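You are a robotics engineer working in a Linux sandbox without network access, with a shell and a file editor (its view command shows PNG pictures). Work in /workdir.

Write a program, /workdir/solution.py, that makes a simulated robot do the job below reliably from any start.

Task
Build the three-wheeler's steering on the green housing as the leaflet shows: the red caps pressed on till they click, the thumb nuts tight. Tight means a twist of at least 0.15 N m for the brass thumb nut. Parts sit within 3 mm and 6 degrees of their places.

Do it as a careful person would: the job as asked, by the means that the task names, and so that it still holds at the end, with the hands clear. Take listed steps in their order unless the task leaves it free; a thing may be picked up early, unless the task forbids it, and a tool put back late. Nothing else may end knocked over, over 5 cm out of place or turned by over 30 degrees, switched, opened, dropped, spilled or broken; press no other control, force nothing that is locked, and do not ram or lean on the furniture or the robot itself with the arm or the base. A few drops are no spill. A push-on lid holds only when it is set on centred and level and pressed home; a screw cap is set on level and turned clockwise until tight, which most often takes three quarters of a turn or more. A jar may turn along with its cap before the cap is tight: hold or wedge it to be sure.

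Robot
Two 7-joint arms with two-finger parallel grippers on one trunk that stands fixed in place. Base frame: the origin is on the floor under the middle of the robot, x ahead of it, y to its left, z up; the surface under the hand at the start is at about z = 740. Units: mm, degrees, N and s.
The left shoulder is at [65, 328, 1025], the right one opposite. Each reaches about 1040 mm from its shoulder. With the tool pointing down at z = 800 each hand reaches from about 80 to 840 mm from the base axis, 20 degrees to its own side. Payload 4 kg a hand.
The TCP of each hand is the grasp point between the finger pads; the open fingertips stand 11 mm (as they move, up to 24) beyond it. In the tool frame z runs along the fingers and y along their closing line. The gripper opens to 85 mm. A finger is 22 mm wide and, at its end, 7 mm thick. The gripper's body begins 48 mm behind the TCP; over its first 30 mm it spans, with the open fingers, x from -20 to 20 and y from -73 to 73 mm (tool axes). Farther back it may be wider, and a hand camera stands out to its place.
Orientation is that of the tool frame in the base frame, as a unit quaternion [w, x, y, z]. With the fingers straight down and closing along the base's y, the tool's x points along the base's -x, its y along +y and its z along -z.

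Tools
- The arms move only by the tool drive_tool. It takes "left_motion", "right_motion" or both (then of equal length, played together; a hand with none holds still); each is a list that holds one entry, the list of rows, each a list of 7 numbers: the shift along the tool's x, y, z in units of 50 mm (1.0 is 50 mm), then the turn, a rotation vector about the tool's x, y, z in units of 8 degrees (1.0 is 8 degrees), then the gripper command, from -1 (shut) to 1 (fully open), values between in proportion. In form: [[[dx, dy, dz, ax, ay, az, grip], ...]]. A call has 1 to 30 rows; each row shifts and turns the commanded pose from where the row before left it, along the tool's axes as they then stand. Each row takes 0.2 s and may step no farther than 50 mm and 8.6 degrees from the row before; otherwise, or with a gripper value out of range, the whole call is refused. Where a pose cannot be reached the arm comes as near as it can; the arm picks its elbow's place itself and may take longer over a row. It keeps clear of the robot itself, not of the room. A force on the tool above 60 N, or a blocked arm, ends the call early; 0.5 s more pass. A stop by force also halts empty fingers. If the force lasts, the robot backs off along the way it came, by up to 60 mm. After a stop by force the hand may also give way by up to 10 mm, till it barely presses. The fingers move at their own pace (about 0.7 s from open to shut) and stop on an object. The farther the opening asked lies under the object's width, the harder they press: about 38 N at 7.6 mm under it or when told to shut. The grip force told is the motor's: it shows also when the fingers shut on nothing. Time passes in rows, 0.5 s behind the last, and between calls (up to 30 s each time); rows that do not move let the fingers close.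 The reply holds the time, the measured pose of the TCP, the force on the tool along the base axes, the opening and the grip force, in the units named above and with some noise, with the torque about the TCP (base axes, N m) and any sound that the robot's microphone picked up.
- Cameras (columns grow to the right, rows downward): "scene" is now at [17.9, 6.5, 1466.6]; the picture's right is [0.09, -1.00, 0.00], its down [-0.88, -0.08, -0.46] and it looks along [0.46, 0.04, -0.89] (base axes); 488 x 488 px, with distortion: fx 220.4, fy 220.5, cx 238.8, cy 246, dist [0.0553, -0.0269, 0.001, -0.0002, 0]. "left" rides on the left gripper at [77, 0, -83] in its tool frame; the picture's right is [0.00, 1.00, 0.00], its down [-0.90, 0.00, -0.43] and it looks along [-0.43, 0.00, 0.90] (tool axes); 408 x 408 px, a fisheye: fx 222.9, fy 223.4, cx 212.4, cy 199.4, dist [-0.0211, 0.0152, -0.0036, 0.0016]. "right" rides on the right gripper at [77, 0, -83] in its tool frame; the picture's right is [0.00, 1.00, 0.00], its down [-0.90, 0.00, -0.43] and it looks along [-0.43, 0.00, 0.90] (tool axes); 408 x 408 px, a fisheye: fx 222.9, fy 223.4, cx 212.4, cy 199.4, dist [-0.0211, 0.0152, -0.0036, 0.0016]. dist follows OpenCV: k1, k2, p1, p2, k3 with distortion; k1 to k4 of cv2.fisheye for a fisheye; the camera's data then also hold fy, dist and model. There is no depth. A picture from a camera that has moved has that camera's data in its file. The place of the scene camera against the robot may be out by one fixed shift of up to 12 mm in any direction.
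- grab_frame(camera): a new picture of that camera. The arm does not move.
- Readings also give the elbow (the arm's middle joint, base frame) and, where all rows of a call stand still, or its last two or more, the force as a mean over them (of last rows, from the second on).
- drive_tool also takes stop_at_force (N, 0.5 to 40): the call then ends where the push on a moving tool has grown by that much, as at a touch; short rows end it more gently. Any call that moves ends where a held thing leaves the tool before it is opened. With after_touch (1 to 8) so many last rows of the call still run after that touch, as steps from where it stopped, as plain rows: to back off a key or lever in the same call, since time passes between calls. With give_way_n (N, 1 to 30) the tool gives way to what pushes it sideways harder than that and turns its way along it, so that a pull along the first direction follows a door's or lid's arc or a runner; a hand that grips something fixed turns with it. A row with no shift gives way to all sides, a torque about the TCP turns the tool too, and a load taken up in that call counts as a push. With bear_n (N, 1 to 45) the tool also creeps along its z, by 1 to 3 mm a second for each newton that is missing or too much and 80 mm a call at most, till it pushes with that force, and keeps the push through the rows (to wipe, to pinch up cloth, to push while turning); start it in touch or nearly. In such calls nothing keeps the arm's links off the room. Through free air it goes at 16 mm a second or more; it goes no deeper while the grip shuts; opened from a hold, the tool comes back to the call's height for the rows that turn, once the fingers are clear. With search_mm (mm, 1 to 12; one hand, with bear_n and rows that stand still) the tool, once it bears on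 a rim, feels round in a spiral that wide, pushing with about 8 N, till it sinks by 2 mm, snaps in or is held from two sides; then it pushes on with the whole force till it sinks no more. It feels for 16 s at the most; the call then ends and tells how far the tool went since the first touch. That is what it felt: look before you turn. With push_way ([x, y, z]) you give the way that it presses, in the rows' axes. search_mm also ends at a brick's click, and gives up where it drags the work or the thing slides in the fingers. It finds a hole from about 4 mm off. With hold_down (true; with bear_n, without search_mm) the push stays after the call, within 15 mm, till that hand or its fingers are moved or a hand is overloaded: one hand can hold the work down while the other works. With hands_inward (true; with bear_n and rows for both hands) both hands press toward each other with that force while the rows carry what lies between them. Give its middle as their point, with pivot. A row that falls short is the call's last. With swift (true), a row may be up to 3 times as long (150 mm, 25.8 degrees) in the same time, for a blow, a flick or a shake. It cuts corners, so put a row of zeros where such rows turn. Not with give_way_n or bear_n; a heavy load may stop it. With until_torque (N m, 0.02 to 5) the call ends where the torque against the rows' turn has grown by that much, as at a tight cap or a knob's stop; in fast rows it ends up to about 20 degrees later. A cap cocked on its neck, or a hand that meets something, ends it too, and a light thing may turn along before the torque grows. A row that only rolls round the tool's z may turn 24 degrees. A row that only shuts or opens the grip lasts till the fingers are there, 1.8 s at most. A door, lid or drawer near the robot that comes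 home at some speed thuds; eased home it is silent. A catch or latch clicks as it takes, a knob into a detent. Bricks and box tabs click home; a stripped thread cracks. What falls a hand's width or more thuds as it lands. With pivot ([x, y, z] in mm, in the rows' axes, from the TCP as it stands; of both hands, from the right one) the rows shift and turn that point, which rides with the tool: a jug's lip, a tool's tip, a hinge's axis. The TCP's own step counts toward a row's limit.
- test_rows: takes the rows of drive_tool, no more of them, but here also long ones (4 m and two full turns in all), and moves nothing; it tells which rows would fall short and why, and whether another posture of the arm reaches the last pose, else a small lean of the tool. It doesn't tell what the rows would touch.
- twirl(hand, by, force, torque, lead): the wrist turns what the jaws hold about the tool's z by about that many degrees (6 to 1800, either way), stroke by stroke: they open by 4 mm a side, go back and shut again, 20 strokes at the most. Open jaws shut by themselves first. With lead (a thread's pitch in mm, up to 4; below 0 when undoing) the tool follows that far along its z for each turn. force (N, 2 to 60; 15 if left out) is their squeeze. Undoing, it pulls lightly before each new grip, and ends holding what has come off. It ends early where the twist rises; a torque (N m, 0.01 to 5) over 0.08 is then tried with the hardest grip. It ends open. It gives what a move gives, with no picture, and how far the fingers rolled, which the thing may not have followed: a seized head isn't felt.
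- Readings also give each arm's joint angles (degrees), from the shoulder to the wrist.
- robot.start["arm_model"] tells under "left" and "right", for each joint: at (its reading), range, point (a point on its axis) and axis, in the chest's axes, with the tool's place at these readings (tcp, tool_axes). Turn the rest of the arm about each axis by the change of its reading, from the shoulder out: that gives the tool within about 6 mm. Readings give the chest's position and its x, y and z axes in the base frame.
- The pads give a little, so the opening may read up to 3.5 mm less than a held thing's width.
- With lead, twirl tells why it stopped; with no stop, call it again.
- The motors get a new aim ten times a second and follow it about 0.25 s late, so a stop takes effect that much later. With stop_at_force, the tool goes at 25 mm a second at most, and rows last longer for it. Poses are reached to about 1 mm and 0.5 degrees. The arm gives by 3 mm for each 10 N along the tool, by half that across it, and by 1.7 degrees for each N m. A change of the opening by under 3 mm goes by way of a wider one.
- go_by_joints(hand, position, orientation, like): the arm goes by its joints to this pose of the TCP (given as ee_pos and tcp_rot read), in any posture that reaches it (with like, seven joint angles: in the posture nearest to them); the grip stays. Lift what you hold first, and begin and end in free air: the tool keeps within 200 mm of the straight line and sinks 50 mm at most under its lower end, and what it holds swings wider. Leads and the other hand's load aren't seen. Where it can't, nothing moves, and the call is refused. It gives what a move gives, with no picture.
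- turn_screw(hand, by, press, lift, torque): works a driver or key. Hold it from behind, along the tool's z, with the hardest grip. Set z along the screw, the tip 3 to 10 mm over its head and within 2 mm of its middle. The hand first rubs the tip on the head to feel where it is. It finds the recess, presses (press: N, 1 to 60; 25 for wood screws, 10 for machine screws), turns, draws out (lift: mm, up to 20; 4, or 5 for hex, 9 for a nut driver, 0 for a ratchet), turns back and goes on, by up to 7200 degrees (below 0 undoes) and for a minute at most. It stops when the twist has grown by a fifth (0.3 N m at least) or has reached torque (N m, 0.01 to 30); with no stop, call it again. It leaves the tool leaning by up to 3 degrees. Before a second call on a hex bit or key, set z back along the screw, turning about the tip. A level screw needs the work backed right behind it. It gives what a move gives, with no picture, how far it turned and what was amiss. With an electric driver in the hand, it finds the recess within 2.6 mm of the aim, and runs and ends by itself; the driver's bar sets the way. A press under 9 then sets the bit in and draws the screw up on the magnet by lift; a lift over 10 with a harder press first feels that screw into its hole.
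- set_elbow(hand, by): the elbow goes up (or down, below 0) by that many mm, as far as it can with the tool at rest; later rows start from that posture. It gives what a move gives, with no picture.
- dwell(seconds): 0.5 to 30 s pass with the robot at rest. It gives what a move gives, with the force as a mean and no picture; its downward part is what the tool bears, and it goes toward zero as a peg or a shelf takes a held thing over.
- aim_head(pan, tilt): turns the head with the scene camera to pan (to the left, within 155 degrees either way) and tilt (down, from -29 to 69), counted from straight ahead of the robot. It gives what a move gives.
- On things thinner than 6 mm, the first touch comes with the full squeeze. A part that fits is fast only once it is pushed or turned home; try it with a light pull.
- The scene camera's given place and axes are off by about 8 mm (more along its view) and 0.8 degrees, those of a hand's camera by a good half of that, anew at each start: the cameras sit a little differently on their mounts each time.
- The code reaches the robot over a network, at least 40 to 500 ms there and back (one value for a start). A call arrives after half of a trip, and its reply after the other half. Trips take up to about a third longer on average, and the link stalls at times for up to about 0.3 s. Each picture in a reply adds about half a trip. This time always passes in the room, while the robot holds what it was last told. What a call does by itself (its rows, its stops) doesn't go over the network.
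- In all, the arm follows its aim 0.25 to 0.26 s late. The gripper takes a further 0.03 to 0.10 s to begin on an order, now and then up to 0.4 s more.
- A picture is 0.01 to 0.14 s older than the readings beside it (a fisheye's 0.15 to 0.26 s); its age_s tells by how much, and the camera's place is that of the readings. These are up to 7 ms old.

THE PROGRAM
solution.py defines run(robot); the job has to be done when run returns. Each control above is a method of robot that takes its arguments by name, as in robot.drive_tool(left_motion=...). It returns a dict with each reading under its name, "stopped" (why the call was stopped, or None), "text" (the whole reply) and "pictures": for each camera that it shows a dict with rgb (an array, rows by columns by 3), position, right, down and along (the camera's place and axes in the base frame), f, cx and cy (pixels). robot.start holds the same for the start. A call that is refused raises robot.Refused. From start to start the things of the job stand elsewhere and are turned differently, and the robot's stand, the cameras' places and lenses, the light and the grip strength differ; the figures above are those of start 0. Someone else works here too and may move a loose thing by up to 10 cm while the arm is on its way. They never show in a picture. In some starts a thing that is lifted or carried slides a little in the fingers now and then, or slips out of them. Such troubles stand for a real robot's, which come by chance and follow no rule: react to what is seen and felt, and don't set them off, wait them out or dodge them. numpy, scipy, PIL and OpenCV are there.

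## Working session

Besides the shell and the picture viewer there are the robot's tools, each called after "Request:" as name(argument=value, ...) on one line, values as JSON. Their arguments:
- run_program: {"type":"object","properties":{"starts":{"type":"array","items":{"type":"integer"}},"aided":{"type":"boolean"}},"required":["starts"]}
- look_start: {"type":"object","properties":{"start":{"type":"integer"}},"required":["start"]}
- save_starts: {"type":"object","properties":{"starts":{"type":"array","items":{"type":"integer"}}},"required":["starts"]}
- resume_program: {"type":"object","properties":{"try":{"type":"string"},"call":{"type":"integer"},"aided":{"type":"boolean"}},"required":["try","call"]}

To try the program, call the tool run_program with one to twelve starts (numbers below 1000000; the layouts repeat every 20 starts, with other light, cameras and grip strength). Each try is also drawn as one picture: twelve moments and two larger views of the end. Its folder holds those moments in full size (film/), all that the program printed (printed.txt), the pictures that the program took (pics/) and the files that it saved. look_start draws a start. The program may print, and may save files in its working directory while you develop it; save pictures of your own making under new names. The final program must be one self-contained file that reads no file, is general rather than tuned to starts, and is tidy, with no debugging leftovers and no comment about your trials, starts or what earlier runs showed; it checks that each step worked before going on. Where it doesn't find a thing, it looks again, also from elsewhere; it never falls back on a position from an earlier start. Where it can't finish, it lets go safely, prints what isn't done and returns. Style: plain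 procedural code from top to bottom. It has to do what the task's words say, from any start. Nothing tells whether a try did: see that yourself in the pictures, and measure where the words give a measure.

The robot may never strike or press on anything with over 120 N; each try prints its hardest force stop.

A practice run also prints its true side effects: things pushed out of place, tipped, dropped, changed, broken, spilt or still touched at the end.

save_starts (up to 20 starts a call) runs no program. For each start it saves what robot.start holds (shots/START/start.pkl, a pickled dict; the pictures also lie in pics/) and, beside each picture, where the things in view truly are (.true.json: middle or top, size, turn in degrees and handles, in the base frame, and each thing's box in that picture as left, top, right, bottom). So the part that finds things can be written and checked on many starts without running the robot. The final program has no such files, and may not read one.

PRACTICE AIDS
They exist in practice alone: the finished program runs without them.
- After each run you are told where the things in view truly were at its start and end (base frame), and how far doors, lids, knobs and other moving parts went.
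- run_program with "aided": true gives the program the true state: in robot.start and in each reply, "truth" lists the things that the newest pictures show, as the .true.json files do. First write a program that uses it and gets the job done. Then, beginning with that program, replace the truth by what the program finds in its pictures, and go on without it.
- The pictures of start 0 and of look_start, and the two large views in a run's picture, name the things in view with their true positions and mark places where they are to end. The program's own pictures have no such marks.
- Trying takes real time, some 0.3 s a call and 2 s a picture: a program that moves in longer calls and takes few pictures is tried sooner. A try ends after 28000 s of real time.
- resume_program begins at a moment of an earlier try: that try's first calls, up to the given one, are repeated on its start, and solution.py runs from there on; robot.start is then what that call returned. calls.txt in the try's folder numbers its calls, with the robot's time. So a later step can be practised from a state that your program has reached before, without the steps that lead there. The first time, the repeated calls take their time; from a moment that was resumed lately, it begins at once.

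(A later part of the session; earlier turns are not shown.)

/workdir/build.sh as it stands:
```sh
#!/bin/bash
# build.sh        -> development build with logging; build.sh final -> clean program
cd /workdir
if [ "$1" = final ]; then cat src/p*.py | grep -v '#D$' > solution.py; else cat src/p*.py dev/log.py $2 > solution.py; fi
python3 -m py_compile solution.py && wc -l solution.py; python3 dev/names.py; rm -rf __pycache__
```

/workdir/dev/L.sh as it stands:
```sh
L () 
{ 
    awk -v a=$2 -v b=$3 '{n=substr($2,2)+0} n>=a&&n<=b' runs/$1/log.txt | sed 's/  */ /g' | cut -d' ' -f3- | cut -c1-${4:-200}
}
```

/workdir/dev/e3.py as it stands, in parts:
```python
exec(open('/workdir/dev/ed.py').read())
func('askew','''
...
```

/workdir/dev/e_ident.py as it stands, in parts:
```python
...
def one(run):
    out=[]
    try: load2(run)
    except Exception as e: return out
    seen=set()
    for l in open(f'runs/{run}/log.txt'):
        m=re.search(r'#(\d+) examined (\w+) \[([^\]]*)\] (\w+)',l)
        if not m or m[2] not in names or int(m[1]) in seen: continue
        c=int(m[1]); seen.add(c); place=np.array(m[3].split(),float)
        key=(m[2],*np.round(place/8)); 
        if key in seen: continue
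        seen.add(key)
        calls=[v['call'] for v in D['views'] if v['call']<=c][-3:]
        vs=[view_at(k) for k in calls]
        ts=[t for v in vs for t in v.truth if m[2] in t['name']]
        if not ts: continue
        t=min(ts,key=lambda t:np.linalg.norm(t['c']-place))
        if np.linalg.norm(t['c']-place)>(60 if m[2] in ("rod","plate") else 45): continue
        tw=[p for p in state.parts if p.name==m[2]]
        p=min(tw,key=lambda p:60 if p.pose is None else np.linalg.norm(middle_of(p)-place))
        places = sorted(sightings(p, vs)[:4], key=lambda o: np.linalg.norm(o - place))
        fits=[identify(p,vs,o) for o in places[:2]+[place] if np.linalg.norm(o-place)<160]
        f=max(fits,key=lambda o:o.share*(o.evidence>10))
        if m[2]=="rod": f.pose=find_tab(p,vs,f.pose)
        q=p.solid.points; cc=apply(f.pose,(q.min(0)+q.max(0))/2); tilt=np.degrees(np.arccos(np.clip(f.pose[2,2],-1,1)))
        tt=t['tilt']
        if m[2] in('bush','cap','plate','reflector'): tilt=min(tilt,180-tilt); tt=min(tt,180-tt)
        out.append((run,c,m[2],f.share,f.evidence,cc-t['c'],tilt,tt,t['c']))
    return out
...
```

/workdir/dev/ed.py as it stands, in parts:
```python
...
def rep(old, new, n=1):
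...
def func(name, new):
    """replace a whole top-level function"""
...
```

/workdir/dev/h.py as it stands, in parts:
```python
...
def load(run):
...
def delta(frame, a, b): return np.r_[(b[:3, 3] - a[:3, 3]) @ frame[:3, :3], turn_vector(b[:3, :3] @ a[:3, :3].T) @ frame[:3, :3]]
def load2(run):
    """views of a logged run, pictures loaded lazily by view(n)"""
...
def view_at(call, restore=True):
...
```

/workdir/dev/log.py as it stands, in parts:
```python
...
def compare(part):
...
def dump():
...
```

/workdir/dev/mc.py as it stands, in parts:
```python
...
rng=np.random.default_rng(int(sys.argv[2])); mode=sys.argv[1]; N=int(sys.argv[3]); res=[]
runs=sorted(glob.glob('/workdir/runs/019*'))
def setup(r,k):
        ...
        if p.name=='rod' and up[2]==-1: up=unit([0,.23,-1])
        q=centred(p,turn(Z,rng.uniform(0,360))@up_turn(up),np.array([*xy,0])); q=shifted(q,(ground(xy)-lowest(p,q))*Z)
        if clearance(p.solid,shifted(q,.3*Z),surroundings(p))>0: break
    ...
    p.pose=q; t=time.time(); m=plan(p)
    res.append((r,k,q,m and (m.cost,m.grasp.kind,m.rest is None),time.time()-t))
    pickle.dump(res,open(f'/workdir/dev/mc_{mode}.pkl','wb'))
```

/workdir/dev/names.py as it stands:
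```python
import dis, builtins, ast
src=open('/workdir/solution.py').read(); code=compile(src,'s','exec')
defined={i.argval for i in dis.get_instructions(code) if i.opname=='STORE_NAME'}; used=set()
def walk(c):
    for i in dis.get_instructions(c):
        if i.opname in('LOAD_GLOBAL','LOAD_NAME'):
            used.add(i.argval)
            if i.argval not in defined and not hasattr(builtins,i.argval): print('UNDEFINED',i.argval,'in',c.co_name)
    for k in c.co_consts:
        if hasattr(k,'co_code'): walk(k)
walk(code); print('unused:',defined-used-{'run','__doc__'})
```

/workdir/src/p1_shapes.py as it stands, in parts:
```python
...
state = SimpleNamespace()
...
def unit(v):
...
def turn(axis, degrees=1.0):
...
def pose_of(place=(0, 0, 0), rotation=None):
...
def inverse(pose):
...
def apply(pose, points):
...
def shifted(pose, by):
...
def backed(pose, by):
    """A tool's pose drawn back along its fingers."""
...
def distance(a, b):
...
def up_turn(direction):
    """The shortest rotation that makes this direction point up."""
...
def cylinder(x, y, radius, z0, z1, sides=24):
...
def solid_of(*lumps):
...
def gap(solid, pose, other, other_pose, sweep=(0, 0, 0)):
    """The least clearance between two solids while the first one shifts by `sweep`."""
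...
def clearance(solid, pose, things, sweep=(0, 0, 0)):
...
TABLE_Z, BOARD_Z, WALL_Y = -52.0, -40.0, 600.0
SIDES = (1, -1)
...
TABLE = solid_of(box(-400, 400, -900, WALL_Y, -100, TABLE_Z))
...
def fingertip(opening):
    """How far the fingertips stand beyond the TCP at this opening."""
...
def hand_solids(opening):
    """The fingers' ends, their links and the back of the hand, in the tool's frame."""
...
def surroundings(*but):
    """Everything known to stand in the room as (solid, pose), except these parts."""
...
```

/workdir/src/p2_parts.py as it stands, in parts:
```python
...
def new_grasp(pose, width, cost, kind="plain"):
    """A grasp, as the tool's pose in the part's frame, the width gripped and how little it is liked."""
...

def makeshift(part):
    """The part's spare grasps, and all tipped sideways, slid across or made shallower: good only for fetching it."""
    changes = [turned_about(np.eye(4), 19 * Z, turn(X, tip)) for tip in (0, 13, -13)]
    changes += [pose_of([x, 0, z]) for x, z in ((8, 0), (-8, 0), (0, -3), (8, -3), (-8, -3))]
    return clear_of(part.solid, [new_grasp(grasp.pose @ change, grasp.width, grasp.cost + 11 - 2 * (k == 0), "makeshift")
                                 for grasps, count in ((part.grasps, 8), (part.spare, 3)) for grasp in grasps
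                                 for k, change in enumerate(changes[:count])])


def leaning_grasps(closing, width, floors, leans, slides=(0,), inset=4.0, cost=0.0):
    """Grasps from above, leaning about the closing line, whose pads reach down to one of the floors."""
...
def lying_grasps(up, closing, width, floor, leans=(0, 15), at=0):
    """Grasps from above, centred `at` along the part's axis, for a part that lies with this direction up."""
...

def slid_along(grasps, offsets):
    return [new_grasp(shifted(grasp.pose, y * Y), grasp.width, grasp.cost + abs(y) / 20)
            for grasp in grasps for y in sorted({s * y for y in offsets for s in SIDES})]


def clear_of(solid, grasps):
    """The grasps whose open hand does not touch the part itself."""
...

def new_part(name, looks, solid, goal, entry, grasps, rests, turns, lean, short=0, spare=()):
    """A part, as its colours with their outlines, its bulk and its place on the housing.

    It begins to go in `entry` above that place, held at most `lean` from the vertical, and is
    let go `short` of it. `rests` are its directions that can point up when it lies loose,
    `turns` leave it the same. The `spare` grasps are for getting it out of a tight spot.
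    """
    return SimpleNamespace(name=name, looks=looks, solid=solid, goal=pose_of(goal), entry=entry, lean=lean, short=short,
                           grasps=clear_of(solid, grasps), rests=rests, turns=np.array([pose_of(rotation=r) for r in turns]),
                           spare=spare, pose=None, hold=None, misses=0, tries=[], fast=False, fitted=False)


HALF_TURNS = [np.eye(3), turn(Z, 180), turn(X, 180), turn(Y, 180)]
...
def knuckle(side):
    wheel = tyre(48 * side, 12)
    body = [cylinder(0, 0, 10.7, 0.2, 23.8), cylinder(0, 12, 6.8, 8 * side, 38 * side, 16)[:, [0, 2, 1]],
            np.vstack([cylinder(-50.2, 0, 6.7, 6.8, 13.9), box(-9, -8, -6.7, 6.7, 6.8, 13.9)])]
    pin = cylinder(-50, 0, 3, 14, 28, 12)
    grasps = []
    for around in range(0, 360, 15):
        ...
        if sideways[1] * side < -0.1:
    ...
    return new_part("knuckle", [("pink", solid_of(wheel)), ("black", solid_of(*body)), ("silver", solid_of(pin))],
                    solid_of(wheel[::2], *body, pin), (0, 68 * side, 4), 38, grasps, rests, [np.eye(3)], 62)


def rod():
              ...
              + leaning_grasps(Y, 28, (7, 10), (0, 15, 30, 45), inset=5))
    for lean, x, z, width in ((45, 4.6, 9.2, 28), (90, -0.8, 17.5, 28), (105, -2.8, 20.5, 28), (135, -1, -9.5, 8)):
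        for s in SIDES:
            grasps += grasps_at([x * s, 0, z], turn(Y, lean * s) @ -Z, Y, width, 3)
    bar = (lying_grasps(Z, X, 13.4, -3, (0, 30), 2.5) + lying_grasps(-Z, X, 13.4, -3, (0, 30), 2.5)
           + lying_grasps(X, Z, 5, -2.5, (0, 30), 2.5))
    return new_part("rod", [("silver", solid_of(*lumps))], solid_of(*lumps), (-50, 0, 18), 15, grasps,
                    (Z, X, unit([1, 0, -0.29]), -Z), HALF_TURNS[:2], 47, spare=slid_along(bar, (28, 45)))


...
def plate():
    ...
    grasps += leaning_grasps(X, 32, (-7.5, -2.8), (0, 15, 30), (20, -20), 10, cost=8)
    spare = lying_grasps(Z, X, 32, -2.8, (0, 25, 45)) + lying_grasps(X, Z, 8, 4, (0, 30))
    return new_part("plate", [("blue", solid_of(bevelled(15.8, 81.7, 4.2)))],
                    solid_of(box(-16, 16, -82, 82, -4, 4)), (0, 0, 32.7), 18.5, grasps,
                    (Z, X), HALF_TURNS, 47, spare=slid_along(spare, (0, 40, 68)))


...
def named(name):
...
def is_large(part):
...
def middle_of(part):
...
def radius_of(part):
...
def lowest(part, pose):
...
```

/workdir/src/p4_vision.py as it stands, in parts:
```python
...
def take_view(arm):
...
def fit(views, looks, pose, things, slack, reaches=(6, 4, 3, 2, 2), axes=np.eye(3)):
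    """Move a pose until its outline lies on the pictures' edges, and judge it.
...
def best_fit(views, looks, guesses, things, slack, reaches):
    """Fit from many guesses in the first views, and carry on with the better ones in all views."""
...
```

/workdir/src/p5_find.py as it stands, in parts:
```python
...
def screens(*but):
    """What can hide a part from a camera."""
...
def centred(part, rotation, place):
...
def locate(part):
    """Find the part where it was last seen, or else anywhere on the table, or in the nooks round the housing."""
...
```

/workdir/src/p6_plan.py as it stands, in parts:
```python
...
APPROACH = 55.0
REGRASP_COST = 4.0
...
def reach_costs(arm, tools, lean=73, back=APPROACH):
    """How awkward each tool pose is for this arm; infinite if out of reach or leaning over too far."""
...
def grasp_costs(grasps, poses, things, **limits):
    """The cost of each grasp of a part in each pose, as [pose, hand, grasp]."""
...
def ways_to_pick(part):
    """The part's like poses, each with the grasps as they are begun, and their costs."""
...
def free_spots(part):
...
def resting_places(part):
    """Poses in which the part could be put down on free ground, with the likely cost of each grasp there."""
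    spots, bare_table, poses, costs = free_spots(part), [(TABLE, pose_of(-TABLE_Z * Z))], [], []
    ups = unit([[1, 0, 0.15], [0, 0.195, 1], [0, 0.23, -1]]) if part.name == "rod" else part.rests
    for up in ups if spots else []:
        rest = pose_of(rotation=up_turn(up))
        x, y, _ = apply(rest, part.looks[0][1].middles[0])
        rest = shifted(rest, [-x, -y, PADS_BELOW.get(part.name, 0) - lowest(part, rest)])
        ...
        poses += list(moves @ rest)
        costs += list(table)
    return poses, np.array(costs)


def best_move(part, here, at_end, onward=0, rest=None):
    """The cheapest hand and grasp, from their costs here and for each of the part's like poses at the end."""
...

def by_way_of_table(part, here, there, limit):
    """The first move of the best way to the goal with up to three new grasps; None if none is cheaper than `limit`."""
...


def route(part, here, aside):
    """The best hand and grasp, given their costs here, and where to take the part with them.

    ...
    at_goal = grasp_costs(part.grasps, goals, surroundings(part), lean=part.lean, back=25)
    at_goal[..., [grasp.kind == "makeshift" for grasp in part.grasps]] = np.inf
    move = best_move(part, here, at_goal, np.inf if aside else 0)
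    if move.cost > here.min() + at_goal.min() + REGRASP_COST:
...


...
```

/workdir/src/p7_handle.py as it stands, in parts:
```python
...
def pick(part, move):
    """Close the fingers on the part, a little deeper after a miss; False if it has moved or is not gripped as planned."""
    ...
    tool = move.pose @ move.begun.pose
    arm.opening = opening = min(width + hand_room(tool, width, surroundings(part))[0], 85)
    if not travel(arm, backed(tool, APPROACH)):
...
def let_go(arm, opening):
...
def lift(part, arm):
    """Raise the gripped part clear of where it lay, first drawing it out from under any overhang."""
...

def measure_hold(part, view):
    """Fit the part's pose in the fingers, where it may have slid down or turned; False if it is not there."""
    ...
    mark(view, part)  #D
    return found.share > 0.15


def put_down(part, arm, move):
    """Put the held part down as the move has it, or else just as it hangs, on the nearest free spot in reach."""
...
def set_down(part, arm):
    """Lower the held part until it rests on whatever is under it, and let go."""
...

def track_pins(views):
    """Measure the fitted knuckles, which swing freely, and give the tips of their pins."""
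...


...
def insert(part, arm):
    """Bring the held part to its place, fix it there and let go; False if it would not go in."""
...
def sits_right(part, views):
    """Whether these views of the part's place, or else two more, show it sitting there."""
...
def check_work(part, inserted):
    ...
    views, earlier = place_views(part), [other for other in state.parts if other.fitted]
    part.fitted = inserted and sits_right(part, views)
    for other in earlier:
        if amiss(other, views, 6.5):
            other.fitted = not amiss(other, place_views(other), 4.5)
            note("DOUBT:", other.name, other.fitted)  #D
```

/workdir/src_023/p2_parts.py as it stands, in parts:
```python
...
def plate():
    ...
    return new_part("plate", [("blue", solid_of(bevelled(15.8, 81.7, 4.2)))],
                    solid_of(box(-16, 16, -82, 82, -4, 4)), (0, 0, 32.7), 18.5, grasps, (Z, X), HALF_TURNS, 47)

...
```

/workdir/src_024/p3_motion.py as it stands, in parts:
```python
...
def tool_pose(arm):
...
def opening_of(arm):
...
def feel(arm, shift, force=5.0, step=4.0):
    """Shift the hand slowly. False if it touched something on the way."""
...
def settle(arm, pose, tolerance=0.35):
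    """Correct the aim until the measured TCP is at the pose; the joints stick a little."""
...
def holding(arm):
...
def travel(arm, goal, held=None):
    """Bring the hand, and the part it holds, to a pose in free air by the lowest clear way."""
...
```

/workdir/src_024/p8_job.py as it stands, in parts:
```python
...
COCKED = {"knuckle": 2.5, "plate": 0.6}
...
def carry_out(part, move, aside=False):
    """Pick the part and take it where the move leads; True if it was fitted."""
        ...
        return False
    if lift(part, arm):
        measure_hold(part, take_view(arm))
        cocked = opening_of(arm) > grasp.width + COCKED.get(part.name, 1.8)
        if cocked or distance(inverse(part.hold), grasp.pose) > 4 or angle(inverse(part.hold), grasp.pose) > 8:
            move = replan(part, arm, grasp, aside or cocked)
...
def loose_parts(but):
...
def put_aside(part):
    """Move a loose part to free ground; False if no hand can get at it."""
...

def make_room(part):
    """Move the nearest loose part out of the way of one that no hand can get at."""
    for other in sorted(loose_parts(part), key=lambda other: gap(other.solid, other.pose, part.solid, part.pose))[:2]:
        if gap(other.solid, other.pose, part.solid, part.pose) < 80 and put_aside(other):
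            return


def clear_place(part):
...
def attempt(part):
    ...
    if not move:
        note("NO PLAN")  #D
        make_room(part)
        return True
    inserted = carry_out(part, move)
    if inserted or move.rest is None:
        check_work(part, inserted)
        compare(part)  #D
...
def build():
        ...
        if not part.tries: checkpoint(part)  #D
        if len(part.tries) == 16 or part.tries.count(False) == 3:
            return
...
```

```bash
cd /workdir; export OMP_NUM_THREADS=1 OPENBLAS_NUM_THREADS=1; cat > /tmp/e.py <<'E'
exec(open('dev/ed.py').read())
func('hand_room','''
def least_room(tool, width, spare, things, enough=0.3):
    """The hand's least clearance as it comes to this pose, open by `spare` more than `width`, and closes there.

    The check ends as soon as the clearance is not enough.
    """
    way, room = -APPROACH * tool[:3, 2], np.inf
    hard = [(solid, pose) for solid, pose in things if not any(solid is cloth for cloth in state.cloth)]
    fingers, links, back = hand_solids(width + spare + 1)
    for solid, pose, near, sweep, margin in ((back, tool, things, way, 6), (fingers, tool, hard, way, 0),
                                             (links, tool, things, way, 1.5), (fingers, shifted(tool, way), hard, 90 * Z, 0)):
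        room = min(room, clearance(solid, pose, near, sweep) - margin)
        if room <= enough:
            return room
    between = clearance(hand_solids(width - 2)[0], backed(tool, 1), hard)
    return min(room, max(between, 4 * between))


def hand_room(tool, width, things):
    """How much wider than `width` the fingers can open on their way to this pose, and the cost of the tightness."""
    for spare, cost in ((16, 0), (9, 0.4), (4.5, 1.5)):
        room = least_room(tool, width, spare, things)
        if room > 0.3:
            return spare, cost + max(0, 1 - room / 4)
        if room < -7:
            break
    return 0, np.inf
''')
func('by_way_of_table','''
def best_chain(here, there, costs):
    """The least cost of a way to the goal with up to three new grasps, and the (place, grasp) pairs that it uses."""
    onward, stages = there, []
    for _ in range(3):
        leaving = costs + onward + REGRASP_COST
        arriving = costs + leaving.min((1, 2), keepdims=True)
        stages.insert(0, (arriving, leaving, onward))
        onward = np.minimum(there, arriving.min(0))
    totals, chain = here + arriving.min(0), []
    a, g = np.unravel_index(totals.argmin(), totals.shape)
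    for arriving, leaving, onward in stages:
        n = arriving[:, a, g].argmin()
        chain.append((n, g))
        a, g = np.unravel_index(leaving[n].argmin(), totals.shape)
        chain.append((n, g))
        if there[a, g] == onward[a, g]:
            break
    return totals.min(), chain


def by_way_of_table(part, here, there, limit):
    """The first move of the best way to the goal by new grasps; None if none is cheaper than `limit`."""
    places, costs, risks = resting_places(part)
    things, checked = surroundings(part), {}
    while places and len(checked) < 600:
        total, chain = best_chain(here, there, costs + risks[:, None, None] / 2)
        if total >= limit:
            break
        if all(pair in checked for pair in chain):
            n, g = chain[0]
            move = best_move(part, here, checked[n, g], np.where(np.arange(len(part.grasps)) == g, 0, np.inf), places[n])
            move.cost = total
            return move
        for n, g in set(chain) - set(checked):
            checked[n, g] = grasp_costs([part.grasps[g]], places[n] @ part.turns, things)
            costs[n, :, g] = checked[n, g].min(0)[:, 0] - 0.3
    return None
''')
rep('''    """Poses in which the part could be put down on free ground, with the likely cost of each grasp there."""
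    spots, bare_table, poses, costs = free_spots(part), [(TABLE, pose_of(-TABLE_Z * Z))], [], []
    ups = unit([[1, 0, 0.15], [0, 0.195, 1], [0, 0.23, -1]]) if part.name == "rod" else part.rests
    for up in ups if spots else []:
        rest = pose_of(rotation=up_turn(up))
''','''    """Poses in which the part could be put down on free ground, the likely cost of each grasp there, and their risks."""
    spots, bare_table, poses, costs, risks = free_spots(part), [(TABLE, pose_of(-TABLE_Z * Z))], [], [], []
    for up, risk in part.stands if spots else []:
        rest = pose_of(rotation=up_turn(unit(up)))
''')
rep('''        costs += list(table)
    return poses, np.array(costs)
''','''        costs += list(table)
        risks += [risk] * len(moves)
    return poses, np.array(costs), np.array(risks)
''')
func('plan','''
def pinches(part):
    """Each way to grip the part, or a lump of it, from two sides: the width, a frame amid the
    touching faces with its y along the closing line and its z downmost, and how far the faces reach."""
    ways = []
    for lump, axis in [*product(part.solid.lumps, range(3)), (part.solid.points, 2)]:
        width, face = np.ptp(lump[:, axis]), lump[lump[:, axis] < lump[:, axis].min() + 0.1]
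        middle = (face.min(0) + face.max(0) + width * np.eye(3)[axis]) / 2
        for pose, side in product(part.pose @ part.turns, SIDES):
            closing = side * pose[:3, axis]
            if width < 45 and abs(closing[2]) < 0.85:
                level = unit(np.cross(Z, closing))
                frame = pose_of(apply(pose, middle), np.array([level, closing, np.cross(level, closing)]).T)
                ways.append((width, frame, pose[:3, :3] * 0.35 * np.ptp(face, axis=0)))
    return ways


def try_pinch(part, things, arm, pinch, choice, limit=np.inf):
    """The move that makes this pinch with the hand placed by eight numbers from -1 to 1, and its cost."""
    width, frame, reach = pinch
    lean, tip, twist, slide, depth = choice[3:] * [70, 15, 8, 9, 6]
    frame = shifted(frame, reach @ choice[:3]) @ pose_of(rotation=turn(Y, lean) @ turn(X, tip) @ turn(Z, twist))
    tool = frame @ pose_of([slide, 0, depth + 7.5 - fingertip(width)])
    cost = (reach_costs(arm, tool) + np.linalg.norm(frame[:3, 3] - middle_of(part)) / 15
            + (tip / 10) ** 2 + (twist / 8) ** 2 + (slide / 6) ** 2 + (min(depth, 0) / 5) ** 2)
    room = -np.inf if cost >= limit else least_room(tool, width, 4.5, things, 3 - (limit - cost) / 4)
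    if cost + 4 * (3 - room) < limit:
        room = min(room, *(gap(piece, tool, part.solid, part.pose) - 0.7 for piece in hand_solids(width + 4.5)))
    grasp = new_grasp(inverse(part.pose) @ tool, width, 0, "makeshift")
    return SimpleNamespace(arm=arm, pinch=pinch, choice=choice, grasp=grasp, begun=grasp, pose=part.pose, room=room,
                           cost=cost + 4 * max(3 - room, 0))


def fetch(part):
    """Search for any grip at all, good only for getting the part out of a tight spot; None if there is none."""
    dice, things, ways = np.random.default_rng(len(part.tries)), surroundings(part), pinches(part)
    moves = [try_pinch(part, things, arm, ways[dice.integers(len(ways))], dice.uniform(-1, 1, 8) * dice.uniform(0.3, 1))
             for arm in state.arms.values() for _ in range(500)]
    for keep, step in ((30, 0.4), (16, 0.25), (8, 0.15), (4, 0.1), (2, 0.05)):
        moves = sorted(moves, key=lambda move: move.cost)[:keep]
        for k in list(range(keep)) * (600 // keep):
            old = moves[k]
            choice = np.clip(old.choice + dice.normal(0, step, 8) * (dice.random(8) < 0.5), -1, 1)
            moves[k] = min(old, try_pinch(part, things, old.arm, old.pinch, choice, old.cost), key=lambda move: move.cost)
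    note("fetch", [(move.cost, move.room) for move in moves][0])  #D
    return min((move for move in moves if move.room > 0.3), key=lambda move: move.cost, default=None)


def plan(part, aside=False):
    """The part's best next move from where it lies; None if no hand can get at it."""
    ways, picks = ways_to_pick(part)
    move = route(part, picks.min(0), aside)
    if not move:
        return fetch(part)
    move.pose, begun = ways[picks[(slice(None), *move.choice)].argmin()]
    move.begun = begun[move.choice[1]]
    return move
''')
func('makeshift',''); func('slid_along','')
func('new_part','''
def new_part(name, looks, solid, goal, entry, grasps, rests, turns, lean, short=0, stands=None):
    """A part, as its colours with their outlines, its bulk and its place on the housing.

    It begins to go in `entry` above that place, held at most `lean` from the vertical, and is
    let go `short` of it. `rests` are its directions that can point up when it lies loose, `stands`
    those when it is put down, each with the risk that it topples. `turns` leave it the same.
    """
    return SimpleNamespace(name=name, looks=looks, solid=solid, goal=pose_of(goal), entry=entry, lean=lean, short=short,
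                           grasps=clear_of(solid, grasps), rests=rests, stands=stands or [(up, 0) for up in rests],
                           turns=np.array([pose_of(rotation=r) for r in turns]),
                           pose=None, hold=None, misses=0, tries=[], fast=False, fitted=False)
''')
rep('''                    solid_of(wheel[::2], *body, pin), (0, 68 * side, 4), 38, grasps, rests, [np.eye(3)], 62)
''','''                    solid_of(wheel[::2], *body, pin), (0, 68 * side, 4), 38, grasps, rests, [np.eye(3)], 62,
                    stands=[(up, 0) for up in rests] + [([-1, 0.5 * side, 0], 5), ([-1, 0.2 * side, 0], 10)])
''')
rep('''    bar = (lying_grasps(Z, X, 13.4, -3, (0, 30), 2.5) + lying_grasps(-Z, X, 13.4, -3, (0, 30), 2.5)
           + lying_grasps(X, Z, 5, -2.5, (0, 30), 2.5))
''','''    stands = [([0, 0.195, 1], 0), ([1, 0, -0.29], 0), ([1, 0, 0.03], 8), ([0, 0.23, -1], 0)]
''')
rep("47, spare=slid_along(bar, (28, 45)))","47, stands=stands)")
rep("((45, 4.6, 9.2, 28), (90,","((45, 4.6, 9.2, 28), (55, 3.7, 11.7, 28), (90,")
rep('''    spare = lying_grasps(Z, X, 32, -2.8, (0, 25, 45)) + lying_grasps(X, Z, 8, 4, (0, 30))
''','')
rep('''18.5, grasps,
                    (Z, X), HALF_TURNS, 47, spare=slid_along(spare, (0, 40, 68)))''','''18.5, grasps, (Z, X), HALF_TURNS, 47)''')
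E
python3 /tmp/e.py; sed -i 's/ground(xy)/ground([*xy,0 if rng.random()<.8 else -35])/' dev/mc.py; cat > dev/f1.py <<'E'
exec(open('/workdir/dev/h.py').read())
import re
def note(*a): print('   ',*a)
def show(p,tag):
    t=time.time(); m=plan(p)
    print(tag,p.name,middle_of(p).round(),p.pose[2,:3].round(1),m and (m.arm.name,m.grasp.kind,round(m.grasp.width,1),round(float(m.cost),1),(m.pose@m.grasp.pose)[:3,2].round(1), m.choice.round(1) if m.grasp.kind=='makeshift' else None if m.rest is None else (m.rest[:3,3].round(),m.rest[2,:3].round(1),(m.rest@m.turn@m.grasp.pose)[:3,2].round(1))),round(time.time()-t),flush=True)
for run,k,c in (('024_start66',12,9999),('024_start72',9,9999),('024_start73',9,9999),('024_start78',9,9999),('024_start74',8,620),('024_start79',5,397),('024_start71',7,413),('024_start71',7,443),('024_start72',7,524),('024_start66',7,544),('024_start66',7,512)):
    load2(run)
    if c<9999: view_at(c)
    show(state.parts[k],run[-2:])
E
python3 dev/f1.py 2>&1 | sed 's/np.float64//g; s/array//g; s/  */ /g'
```

```text
 fetch ((10.341092757250916), (1.3532222295735583))
66 nut [-19. -34. 8.] [0. 0. 1.] ('right', 'makeshift', (24.4), 10.3, ([ 0.2, -0.1, -1. ]), ([ 0.4, 1. , 0.9, -0.1, 0.5, 0.2, 0.8, -1. ])) 12
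 fetch ((11.031365171822891), (1.2024360617913))
72 cap [ -50. -107. -33.] [1. 0. 0.] ('right', 'makeshift', (12.0), 11.0, ([ 0.5, 0. , -0.9]), ([ 0.9, 0.5, -0.2, -0.4, 0.1, -0. , 0.1, -0.7])) 9
 fetch ((14.837872929422272), (0.5553657398257528))
73 cap [-28. -44. 6.] [-0. 0. -1.] ('left', 'makeshift', (14.8), 14.8, ([ 0.1, -0.1, -1. ]), ([-0.3, 0.9, -0.9, -0.1, 0.5, -0.7, -1. , -1. ])) 10
 fetch ((13.012290810695722), (1.3052226355760723))
78 cap [-69. -77. -34.] [ 0. 0. -1.] ('right', 'makeshift', (14.8), 13.0, ([ 0.2, 0.1, -1. ]), ([-0. , 0.2, -0.8, 0.2, 0. , -0.2, -1. , -0.7])) 9
 fetch ((19.061486033023215), (-1.4989015908984342))
74 cap [-9. 44. 5.] [0. 0. 1.] None 12
79 knuckle [-214. -0. -39.] [-0. -1. 0.] ('right', 'plain', 7, 22.1, ([-0.4, 0.7, -0.5]), (([-246., 58., -28.]), ([-0.9, 0.4, -0. ]), ([-0.5, 0.7, -0.6]))) 1
 fetch ((6.9839073614469545), (1.39247617454119))
71 rod [ 93. 166. -30.] [ 1. -0. -0.3] ('left', 'makeshift', (34.8), 7.0, ([-0.2, -0.2, -1. ]), ([ 1. , -0.7, -0.2, 0. , 0. , -0. , -0. , -0.3])) 8
71 rod [ 12. 465. -42.] [ 1. -0. -0.3] ('left', 'plain', 28, 21.2, ([ 0.1, 0.2, -1. ]), (([ 14., 472., -43.]), ([1., 0., 0.]), ([ 0., -0., -1.]))) 1
72 rod [-213. 104. -42.] [ 1. -0. -0.3] ('left', 'plain', 28, 21.2, ([-0.1, -0.2, -1. ]), (([ 15., 472., -43.]), ([1., 0., 0.]), ([-0., -0., -1.]))) 1
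 fetch ((8.085566073909957), (1.2850008660995311))
66 rod [ 93. 47. -31.] [ 1. 0. -0.3] ('left', 'makeshift', (8.0), 8.1, ([ 0.3, 0.1, -1. ]), ([ 0.7, 0.4, -1. , 0.2, -0. , -0. , 0.3, -0. ])) 11
Traceback (most recent call last):
 File "/workdir/dev/f1.py", line 10, in <module>
 show(state.parts[k],run[-2:])
 ~~~~^^^^^^^^^^^^^^^^^^^^^^^^^
 File "/workdir/dev/f1.py", line 5, in show
 t=time.time(); m=plan(p)
 ~~~~^^^
 File "/workdir/src/p6_plan.py", line 211, in plan
 ways, picks = ways_to_pick(part)
 ~~~~~~~~~~~~^^^^^^
 File "/workdir/src/p6_plan.py", line 66, in ways_to_pick
 poses, things = part.pose @ part.turns, surroundings(part)
 ~~~~~~~~~~^~~~~~~~~~~~
ValueError: matmul: Input operand 0 does not have enough dimensions (has 0, gufunc core with signature (n?,k),(k,m?)->(n?,m?) requires 1)
```

```bash
cd /workdir; export OMP_NUM_THREADS=1 OPENBLAS_NUM_THREADS=1; cat > dev/f5.py <<'E'
exec(open('/workdir/dev/h.py').read())
_bc=best_chain; _rp=resting_places
def best_chain(*a):
    global CH; CH=_bc(*a); return CH
def resting_places(p):
    global PL; r=_rp(p); PL=r[0]; return r
def chain(p):
    m=plan(p); out=[m and round(float(m.cost),1)]
    if m and m.grasp.kind!='makeshift' and m.rest is not None:
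        for n,g in CH[1]: out.append(f"{PL[n][:2,3].round()}{PL[n][2,:3].round(1)} g{g} l{np.degrees(np.arccos(-p.grasps[g].pose[2,2])):.0f}")
    return out
if __name__=='__main__':
  for run in ('024_start71','024_start72','024_start66','024_start73','024_start75','024_start85'):
    load2(run); p=state.parts[7]
    for k,q in enumerate(state.parts): q.pose=q.goal if k<7 else q.pose
    q=pose_of([-213,104,0],turn(Z,40)@up_turn(unit([1,0,-.29]))); p.pose=shifted(q,(TABLE_Z-lowest(p,q))*Z)
    p.stands[2]=(p.stands[2][0],30)
    print(run[-2:],state.arms[1].board[:2,3].round(),len(p.grasps),*chain(p))
E
python3 dev/f5.py | sed 's/  */ /g'
```

```text
71 [586. 36.] 62 43.8 [ 14. 472.][1. 0. 0.] g50 l90 [ 14. 472.][1. 0. 0.] g43 l45
72 [586. -14.] 62 43.6 [ 15. 472.][1. 0. 0.] g50 l90 [ 15. 472.][1. 0. 0.] g42 l45
66 [586. 86.] 62 21.9 [-262. -99.][ 1. 0. -0.3] g53 l90 [-262. -99.][ 1. 0. -0.3] g43 l45 [-215. -400.][0. 0.2 1. ] g43 l45 [-215. -400.][0. 0.2 1. ] g26 l0
73 [636. 86.] 62 18.9 [-216. 2.][ 1. 0. -0.3] g54 l105 [-216. 2.][ 1. 0. -0.3] g43 l45 [-215. -400.][0. 0.2 1. ] g43 l45 [-215. -400.][0. 0.2 1. ] g26 l0
75 [586. 36.] 62 43.8 [ 14. 472.][1. 0. 0.] g50 l90 [ 14. 472.][1. 0. 0.] g44 l45
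85 [586. 36.] 62 43.9 [ 14. 472.][1. 0. 0.] g50 l90 [ 14. 472.][1. 0. 0.] g43 l45
```

```bash
cd /workdir; export OMP_NUM_THREADS=1 OPENBLAS_NUM_THREADS=1; cat > dev/f6.py <<'E'
__name__='x'
exec(open('/workdir/dev/f5.py').read())
load2('024_start71'); p=state.parts[7]
for k,q in enumerate(state.parts): q.pose=q.goal if k<7 else q.pose
pl,c,r=resting_places(p); n=len(pl)//4
bare=[(TABLE,np.eye(4))]
for g in range(42,50):
    G=p.grasps[g]; print(g,G.pose[:3,2],G.pose[:3,0],[(round(c[i*n:(i+1)*n,:,g].min(),1),np.isfinite(c[i*n:(i+1)*n,:,g]).sum(0)) for i in range(4)], [round(least_room(pl[i*n]@G.pose,28,9,bare),1) for i in range(3)])
arm=state.arms[1]
for lean in (35,45,55):
  for cam in (1,-1):
    s=''
    for spot in ((-215,0),(-215,200),(-215,400),(15,290),(15,470)):
        T=np.array([pose_of([*spot,-20],turn(Z,y)@turn(Y,180-cam*lean)) for y in range(0,360,15)])
        s+=''.join('.' if not np.isfinite(x) else str(int(x)) for x in reach_costs(arm,T))+' '
    print(lean,'cam',T[0][2,0].round(1),s)
E
python3 dev/f6.py | sed 's/np.float64//g; s/array//g; s/  */ /g'
```

```text
42 [-0.71 0. -0.71] [-0.71 0. 0.71] [((2.5), ([45, 38])), ((inf), ([0, 0])), ((2.4), ([64, 59])), ((inf), ([0, 0]))] [(12.1), (-32.5), (7.0)]
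43 [-0.71 0. -0.71] [ 0.71 0. -0.71] [((2.5), ([118, 101])), ((4.9), ([4, 3])), ((2.8), ([12, 9])), ((inf), ([0, 0]))] [(12.1), (2.8), (7.0)]
44 [ 0.71 0. -0.71] [-0.71 0. -0.71] [((2.5), ([118, 101])), ((4.9), ([4, 3])), ((2.8), ([12, 9])), ((inf), ([0, 0]))] [(12.1), (-55.6), (-30.4)]
45 [ 0.71 0. -0.71] [ 0.71 -0. 0.71] [((2.5), ([45, 38])), ((inf), ([0, 0])), ((2.4), ([64, 59])), ((inf), ([0, 0]))] [(12.1), (-14.9), (-60.7)]
46 [-0.82 0. -0.57] [-0.57 0. 0.82] [((3.1), ([31, 29])), ((inf), ([0, 0])), ((2.0), ([74, 69])), ((inf), ([0, 0]))] [(13.2), (-9.3), (7.8)]
47 [-0.82 0. -0.57] [ 0.57 0. -0.82] [((inf), ([0, 0])), ((3.6), ([8, 5])), ((2.1), ([21, 15])), ((inf), ([0, 0]))] [(-5.5), (2.4), (7.8)]
48 [ 0.82 0. -0.57] [-0.57 0. -0.82] [((inf), ([0, 0])), ((3.6), ([8, 5])), ((2.1), ([21, 15])), ((inf), ([0, 0]))] [(-5.5), (-53.9), (-12.2)]
49 [ 0.82 0. -0.57] [ 0.57 -0. 0.82] [((3.1), ([31, 29])), ((inf), ([0, 0])), ((2.0), ([74, 69])), ((inf), ([0, 0]))] [(13.2), (-53.9), (-36.9)]
35 cam -0.6 ..3.....20000000001..... ...3100000000000001..... ......100000000......... ..10000001.....10000002. ...10000003............. 
35 cam 0.6 .22122........3......... ........................ ........................ ...21100012...21000112.. ...............10000013. 
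45 cam -0.7 ........33321111112..... ...3111111111111111..... ......11111111.......... ...111112.......2...21.. ....111113.............. 
45 cam 0.7 .3333................... ........................ ........................ ....2...23.....321112... ................311113.. 
55 cam -0.8 ............3111112..... ....2321112221111113.... .....411111122.......... ...11111.............1.. ....21112............... 
55 cam 0.8 .444.................... ........................ ........................ ................4222.... .................3222... 
```

```bash
cd /workdir; source dev/L.sh; L 024_start78 670 765 150 | grep -vE "elbow|tuck|hole|housing|examined" | sed -E 's/truth \[[^]]*\] //' | head -22;  L 022_start43 490 520 150 | grep -E "\? cap|MOVE|hold|intool|gripped"
```

```text
#676 ? cap [-45.9 139.8 -34. ] tilt 0 [-0. -0. 1.] err [ 0.5 -0.5 -0.7] tilt 0 yaw 131.00
#676 MOVE left 15 plain cost 5.40 stand 0 tool [ 0.1 -0.2 -1. ] rest ([-175. 0. -41.] [0. 0. 1.])
#680 recheck 0.25 1.77 [ 0. -0. 0.]
#689 gripped 14.70 15 [ 0.7 -1.3 -0.5]
#691 hold 0.00 0.00 [0. 0. 0. 0. 0. 0.] slid 0.00 0.00 [0. 0. 0. 0. 0. 0.]
#691 intool cap [-5.7 0.2 20.6] err [ 0.2 -0.2 1.2] tilt 0 0
#695 set down [-173.2 -1.2 -46.6] -0.62
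#697 ===== cap 68.00
#712 ? cap [-172.9 -1.3 -46. ] tilt 0 [0. 0. 1.] err [-0.3 -0.5 -0. ] tilt 0 yaw 68.00
#712 MOVE left 15 plain cost 0.40 stand 0 tool [-0. 0. -1.] rest None
#718 recheck 0.97 18.18 [-0.1 0.4 0. ]
#724 gripped 14.80 15 [ 1. -0. 0.2]
#726 hold 0.93 13.81 [ 0.2 0.2 0. 0. -0.2 -0. ] slid 0.94 14.16 [-0.1 0.2 0.6 -0. -1.1 -0. ]
#726 intool cap [ 0.6 -0.1 21.3] err [-0.1 0.3 1.2] tilt 0 1
#728 HOUSING: 0.70 0.70 [-0.4 -0.3 0. 0. 0. -0.4]
#728 HOUSING: 0.70 0.68 [-0.1 -0.7 0.8 0.8 -0.6 -0.6]
#728 hold 0.92 14.15 [ 0. 0. 0.1 -0. -0.3 0. ] slid 0.94 14.68 [-0.1 0. 0.3 -0. -2. 0. ]
#728 intool cap [ 0. 0.5 21.1] err [ 0.5 -0.3 1.5] tilt 0 1
#728 rod at 0.71 52.54 [ 0. -1.5 -0.1 0. 0. 0.4]
#734 ! drive_tool ['heard: snap'] stopped in row 11 (left hand): the force on the tool changed by as much as was asked; the [-0.5, -0.5, 0.6] [0.0, -0
#734 lowered [-0. -0.2 -0.9 0.2 -0.2 -0.2] [-0.5, -0.5, 0.6] True
#744 sits 0.80 38.54 [-0.2 -0.9 -1. -0.3 -0.6 -0.6]
#493 hold 0.83 11.60 [-0.8 -0.1 -0. -0. -0.1 -0. ] slid 0.73 9.67 [-0.1 -0. -0.8 -0. -1.2 0. ]
#493 intool cap [-0.5 0.3 18.7] err [-1.9 -0.2 2.3] tilt 0 19
#505 hold 0.07 -4.64 [ 0. 0. -0. -0. -0. 0.] slid 0.16 -2.12 [-0. 0.2 3.4 0. -0. -0. ]
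#505 intool cap [-0.7 -0.6 17.1] err [-1.7 0.7 3.9] tilt 0 8
#517 hold 0.00 -3.20 [-0. 0. 0. 0. 0. -0.] slid 0.08 -1.40 [-0. 0. 2.4 0. 0. 0. ]
#517 intool cap [-0.9 0.4 17.9] err [-1.6 -0.3 3.1] tilt 1 7
```

```bash
cd /workdir; export OMP_NUM_THREADS=1 OPENBLAS_NUM_THREADS=1; cat > /tmp/e.py <<'E'
exec(open('dev/ed.py').read())
rep("(55, 3.7, 11.7, 28)","(50, 4.2, 10.4, 28)")
rep('''    return found.share > 0.15
''','''    return found.share > 0.15 or found.evidence > -2
''')
rep('''    if lift(part, arm):
        measure_hold(part, take_view(arm))
        cocked = opening_of(arm) > grasp.width + COCKED.get(part.name, 1.8)
''','''    if lift(part, arm) and not measure_hold(part, take_view(arm)):
        note("UNSEEN:")  #D
        set_down(part, arm)
    elif holding(arm):
        cocked = grasp.kind == "makeshift" or opening_of(arm) > grasp.width + COCKED.get(part.name, 1.8)
''')
rep('''    at_goal[..., [grasp.kind == "makeshift" for grasp in part.grasps]] = np.inf
''','')
rep("pose=part.pose, room=room,\n                           cost=","pose=part.pose, rest=None,\n                           room=room, cost=")
rep('''        note("NO PLAN")  #D
        make_room(part)
        return True
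    inserted = carry_out(part, move)
    if inserted or move.rest is None:
''','''        note("NO PLAN")  #D
        return make_room(part) or drag(part)
    inserted = carry_out(part, move)
    if inserted or (move.rest is None and locate(part)):
''')
func('make_room','''
def make_room(part):
    """Move the nearest loose part out of the way of one that no hand can get at; False if there is none to move."""
    others = sorted(loose_parts(part), key=lambda other: gap(other.solid, other.pose, part.solid, part.pose))[:2]
    return any(gap(other.solid, other.pose, part.solid, part.pose) < (80 if is_large(other) else 25) and put_aside(other)
               for other in others)
''')
rep("len(part.tries) == 16","len(part.tries) == 25")
rep('''def measure_hold(''','''def drag(part):
    """Set the shut fingertips on a part that cannot be gripped and draw it to a freer spot; False if that cannot be done."""
    things, middle = surroundings(part), middle_of(part)
    top = pose_of([*middle[:2], apply(part.pose, part.solid.points)[:, 2].max()])
    columns = [solid_of(cylinder(0, 0, radius_of(part) + more, 0, 80, 12)) for more in range(0, 20, 3)]
    ways = [way for way in (turn(Z, a) @ X * far for far in (8, 16, 26) for a in range(0, 360, 20))
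            if clearance(part.solid, shifted(part.pose, 2 * unit(way) + 2 * Z), things, way) > 0]
    ways.sort(key=lambda way: -sum(clearance(column, pose_of(middle + way), things) > 0 for column in columns))
    tools = np.array([top @ grasp.pose for a in range(0, 180, 20) for leans, slides in (((0,), (0, 8, -8)), ((15, 30), (0,)))
                      for grasp in leaning_grasps(turn(Z, a) @ Y, 0, (0,), leans, slides, 0)])
    costs = np.array([reach_costs(arm, tools) for arm in state.arms.values()])
    for way, choice in product(ways[:8], np.argsort(costs, None)[:np.isfinite(costs).sum()]):
        arm, tool = state.arms[SIDES[choice // len(tools)]], tools[choice % len(tools)]
        if all(least_room(shifted(tool, share * way), 2, 0, things) > 0.3 for share in (0, 0.5, 1)):
            note("DRAG:", way, tool[:3, 2])  #D
            arm.opening = 1.0
            if travel(arm, backed(tool, APPROACH)):
                settle(arm, backed(tool, APPROACH - 6))
                feel(arm, (APPROACH - 2) * tool[:3, 2], 4, 2)
                if distance(tool_pose(arm), tool) < 3:
                    feel(arm, way, 10, 2)
                let_go(arm, 1)
            return True
    return False


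def measure_hold(''')
func('track_pins','''
def track_knuckle(part, views):
    """Measure a fitted knuckle, which swings freely on its kingpin."""
    slack = [6, 1.5, 0.3, 1, 0.7, 8]
    found = fit(views, part.looks, part.pose, screens(part), slack, (8, 6, 4, 3, 2, 2))
    if found.share < 0.6:
        guesses = [state.housing @ part.goal @ pose_of(rotation=turn(Z, by)) for by in range(-40, 41, 8)]
        swung = best_fit(views, part.looks, guesses, screens(part), slack, (8, 4))
        found = swung if swung.share > found.share + 0.1 else found
    note("knuckle", found.share, delta(np.eye(4), state.housing @ part.goal, found.pose))  #D
    if found.share > 0.45:
        part.pose = found.pose


def track_pins(views):
    """The tips of the fitted knuckles' pins."""
    tips = []
    for part in named("knuckle"):
        track_knuckle(part, views)
        pin = fit(views, part.looks[:0:-1], part.pose, screens(part), [0.7, 0.7, 0, 0, 0, 1], (2, 2))
        tips.append(apply(pin.pose, [-50, 0, 29]))
        note("pin", apply(inverse(state.housing) @ part.pose, [-50, 0, 29]), pin.share, pin.evidence, apply(inverse(state.housing), tips[-1]))  #D
    return tips
''')
rep('''    part.fitted = inserted and sits_right(part, views)
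    for other in earlier:
''','''    part.fitted = inserted and sits_right(part, views)
    for other in earlier:
        if other.name == "knuckle" and not inserted:
            track_knuckle(other, views)
''')
E
python3 /tmp/e.py; ./build.sh; cat > dev/e_plan.py <<'E'
import sys
src=sys.argv[1]
exec(open('/workdir/dev/h.py').read().replace('/workdir/src/',f'/workdir/{src}/'))
import re
from multiprocessing import Pool
def one(run):
    out=[]; load2(run); k=0; first=False
    for l in open(f'runs/{run}/log.txt'):
        m=re.search(r'checkpoint (\d+)',l)
        if m: k=int(m[1]); first=True
        m=re.search(r'#(\d+) recheck',l)
        if m and first:
            first=False; view_at(int(m[1])); p=state.parts[k]; t=time.time()
            if p.pose is None: continue
            mv=plan(p)
            out.append((run[9:],k,p.name,mv and (mv.arm.name[0],mv.grasp.kind,round(mv.grasp.width),round(float(mv.cost),1),mv.rest is None),round(time.time()-t)))
    return out
runs={}
for r in sorted(glob.glob('runs/019*')+glob.glob('runs/02[1-3]*')):
    if os.path.exists(r+'/cp12.pkl'): runs[int(r.split('start')[1])%20]=os.path.basename(r)
print(sorted(runs))
pickle.dump([x for o in Pool(2).map(one,list(runs.values()),1) for x in o],open(f'/tmp/plan_{src}.pkl','wb'))
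E
time python3 dev/e_plan.py src_024; time python3 dev/e_plan.py src; python3 -c "
import pickle
a,b=[pickle.load(open(f'/tmp/plan_{s}.pkl','rb')) for s in ('src_024','src')]
print(len(a))
for x,y in zip(a,b):
    if x[3] is None or y[3] is None or x[3][:3]!=y[3][:3] or abs(x[3][3]-y[3][3])>0.7 or x[3][4]!=y[3][4]: print(x,y[3:])
"
```

```text
2140 solution.py
unused: {'copy', 'os'}
[0, 1, 2, 3, 4, 5, 6, 7, 8, 9, 10, 11, 12, 13, 14, 15, 16, 17, 18, 19]
[0, 1, 2, 3, 4, 5, 6, 7, 8, 9, 10, 11, 12, 13, 14, 15, 16, 17, 18, 19]
260
('100', 5, 'knuckle', ('l', 'deep', 24, 14.4, False), 0) (('l', 'deep', 24, 13.5, False), 0)
('101', 10, 'plate', ('r', 'makeshift', 32, 16.4, False), 5) (('r', 'makeshift', 32, 11.4, True), 7)
('105', 6, 'knuckle', ('r', 'plain', 7, 30.1, False), 0) (('r', 'plain', 7, 19.2, False), 0)
('109', 5, 'knuckle', ('l', 'deep', 24, 15.7, False), 0) (('l', 'deep', 24, 14.8, False), 1)
('110', 2, 'block', ('r', 'plain', 26, 7.1, False), 2) (('l', 'plain', 26, 6.8, False), 2)
('110', 6, 'knuckle', ('r', 'deep', 24, 14.8, False), 0) (('r', 'deep', 24, 13.9, False), 0)
('52', 6, 'knuckle', ('r', 'deep', 24, 18.5, False), 0) (('r', 'deep', 24, 17.6, False), 0)
('116', 0, 'reflector', ('l', 'makeshift', 28, 29.2, False), 10) (('l', 'makeshift', 28, 7.4, True), 8)
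('59', 5, 'knuckle', ('l', 'deep', 24, 15.2, False), 0) (('l', 'deep', 24, 14.3, False), 0)
('103', 0, 'reflector', ('l', 'makeshift', 40, 15.1, False), 13) (('l', 'makeshift', 40, 7.7, True), 10)
('102', 5, 'knuckle', ('l', 'deep', 24, 15.0, False), 0) (('l', 'deep', 24, 14.1, False), 0)
('102', 7, 'rod', ('l', 'plain', 28, 13.3, False), 0) (('l', 'plain', 28, 16.6, False), 1)
real	1m54.413s
user	3m41.693s
sys	0m0.385s

real	2m21.201s
user	4m33.215s
sys	0m0.346s
```

```bash
cd /workdir; export OMP_NUM_THREADS=1 OPENBLAS_NUM_THREADS=1; cat > /tmp/e.py <<'E'
exec(open('dev/ed.py').read())
rep("*(gap(piece, tool, part.solid, part.pose) - 0.7 for","*(2 * gap(piece, tool, part.solid, part.pose) - 1.4 for")
E
python3 /tmp/e.py; cat > dev/t_rod.py <<'E'

def build():
    rng = np.random.default_rng(int(np.sum(state.robot.start['pictures']['scene']['rgb'])))
    for k, count in ((7, 12), (5, 7)):
        part = state.parts[k]
        for n in range(count):
            note("=====", part.name, n)
            if not locate(part): note("NOT FOUND"); continue
            compare(part)
            if k == 7: part.stands[2] = ([1, 0, rng.choice([0.08, 0.03, -0.02])], 8)
            move = plan(part); part.tries.append(True)
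            if not move: note("NO PLAN"); break
            if move.rest is not None or move.grasp.kind == 'makeshift':
                if move.rest is not None: note("TEST: stand", 100 * move.rest[2, :3])
                carry_out(part, move); continue
            arm = move.arm
            note("TEST: ready", move.cost)
            if not (pick(part, move) and lift(part, arm)): continue
            measure_hold(part, take_view(arm))
            up = unit([0.8, 0, 1]) if k == 7 else unit(unit(part.pose[2, :3] * [1, 0, 1]) - 0.55 * Y)
            best = []
            for spot in free_spots(part):
                for yaw in range(0, 360, 30):
                    for t in part.turns:
                        q = centred(part, turn(Z, yaw) @ up_turn(up), spot) @ t; q = shifted(q, (spot[2] - lowest(part, q)) * Z)
                        best.append((float(reach_costs(arm, q @ inverse(part.hold))) + rng.random() + 3 * (spot[0] != -215), q))
            best = [q for c, q in sorted(best, key=lambda x: x[0])[:30] if np.isfinite(c) and hand_room(q @ inverse(part.hold), 28, surroundings(part))[0]]
            put_down(part, arm, SimpleNamespace(rest=best[0], turn=np.eye(4)) if best else None)
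E
./build.sh dev dev/t_rod.py
sed -i "s/m.grasp.kind,m.rest is None)/m.grasp.kind,m.rest is None)/" dev/mc.py; (timeout 2400 python3 dev/mc.py drop 1 400 >/tmp/mc1.log 2>&1 &) ; (timeout 2400 python3 dev/mc.py moved 2 400 > /tmp/mc2.log 2>&1 &)
```

```text
2168 solution.py
unused: {'copy', 'os'}
```

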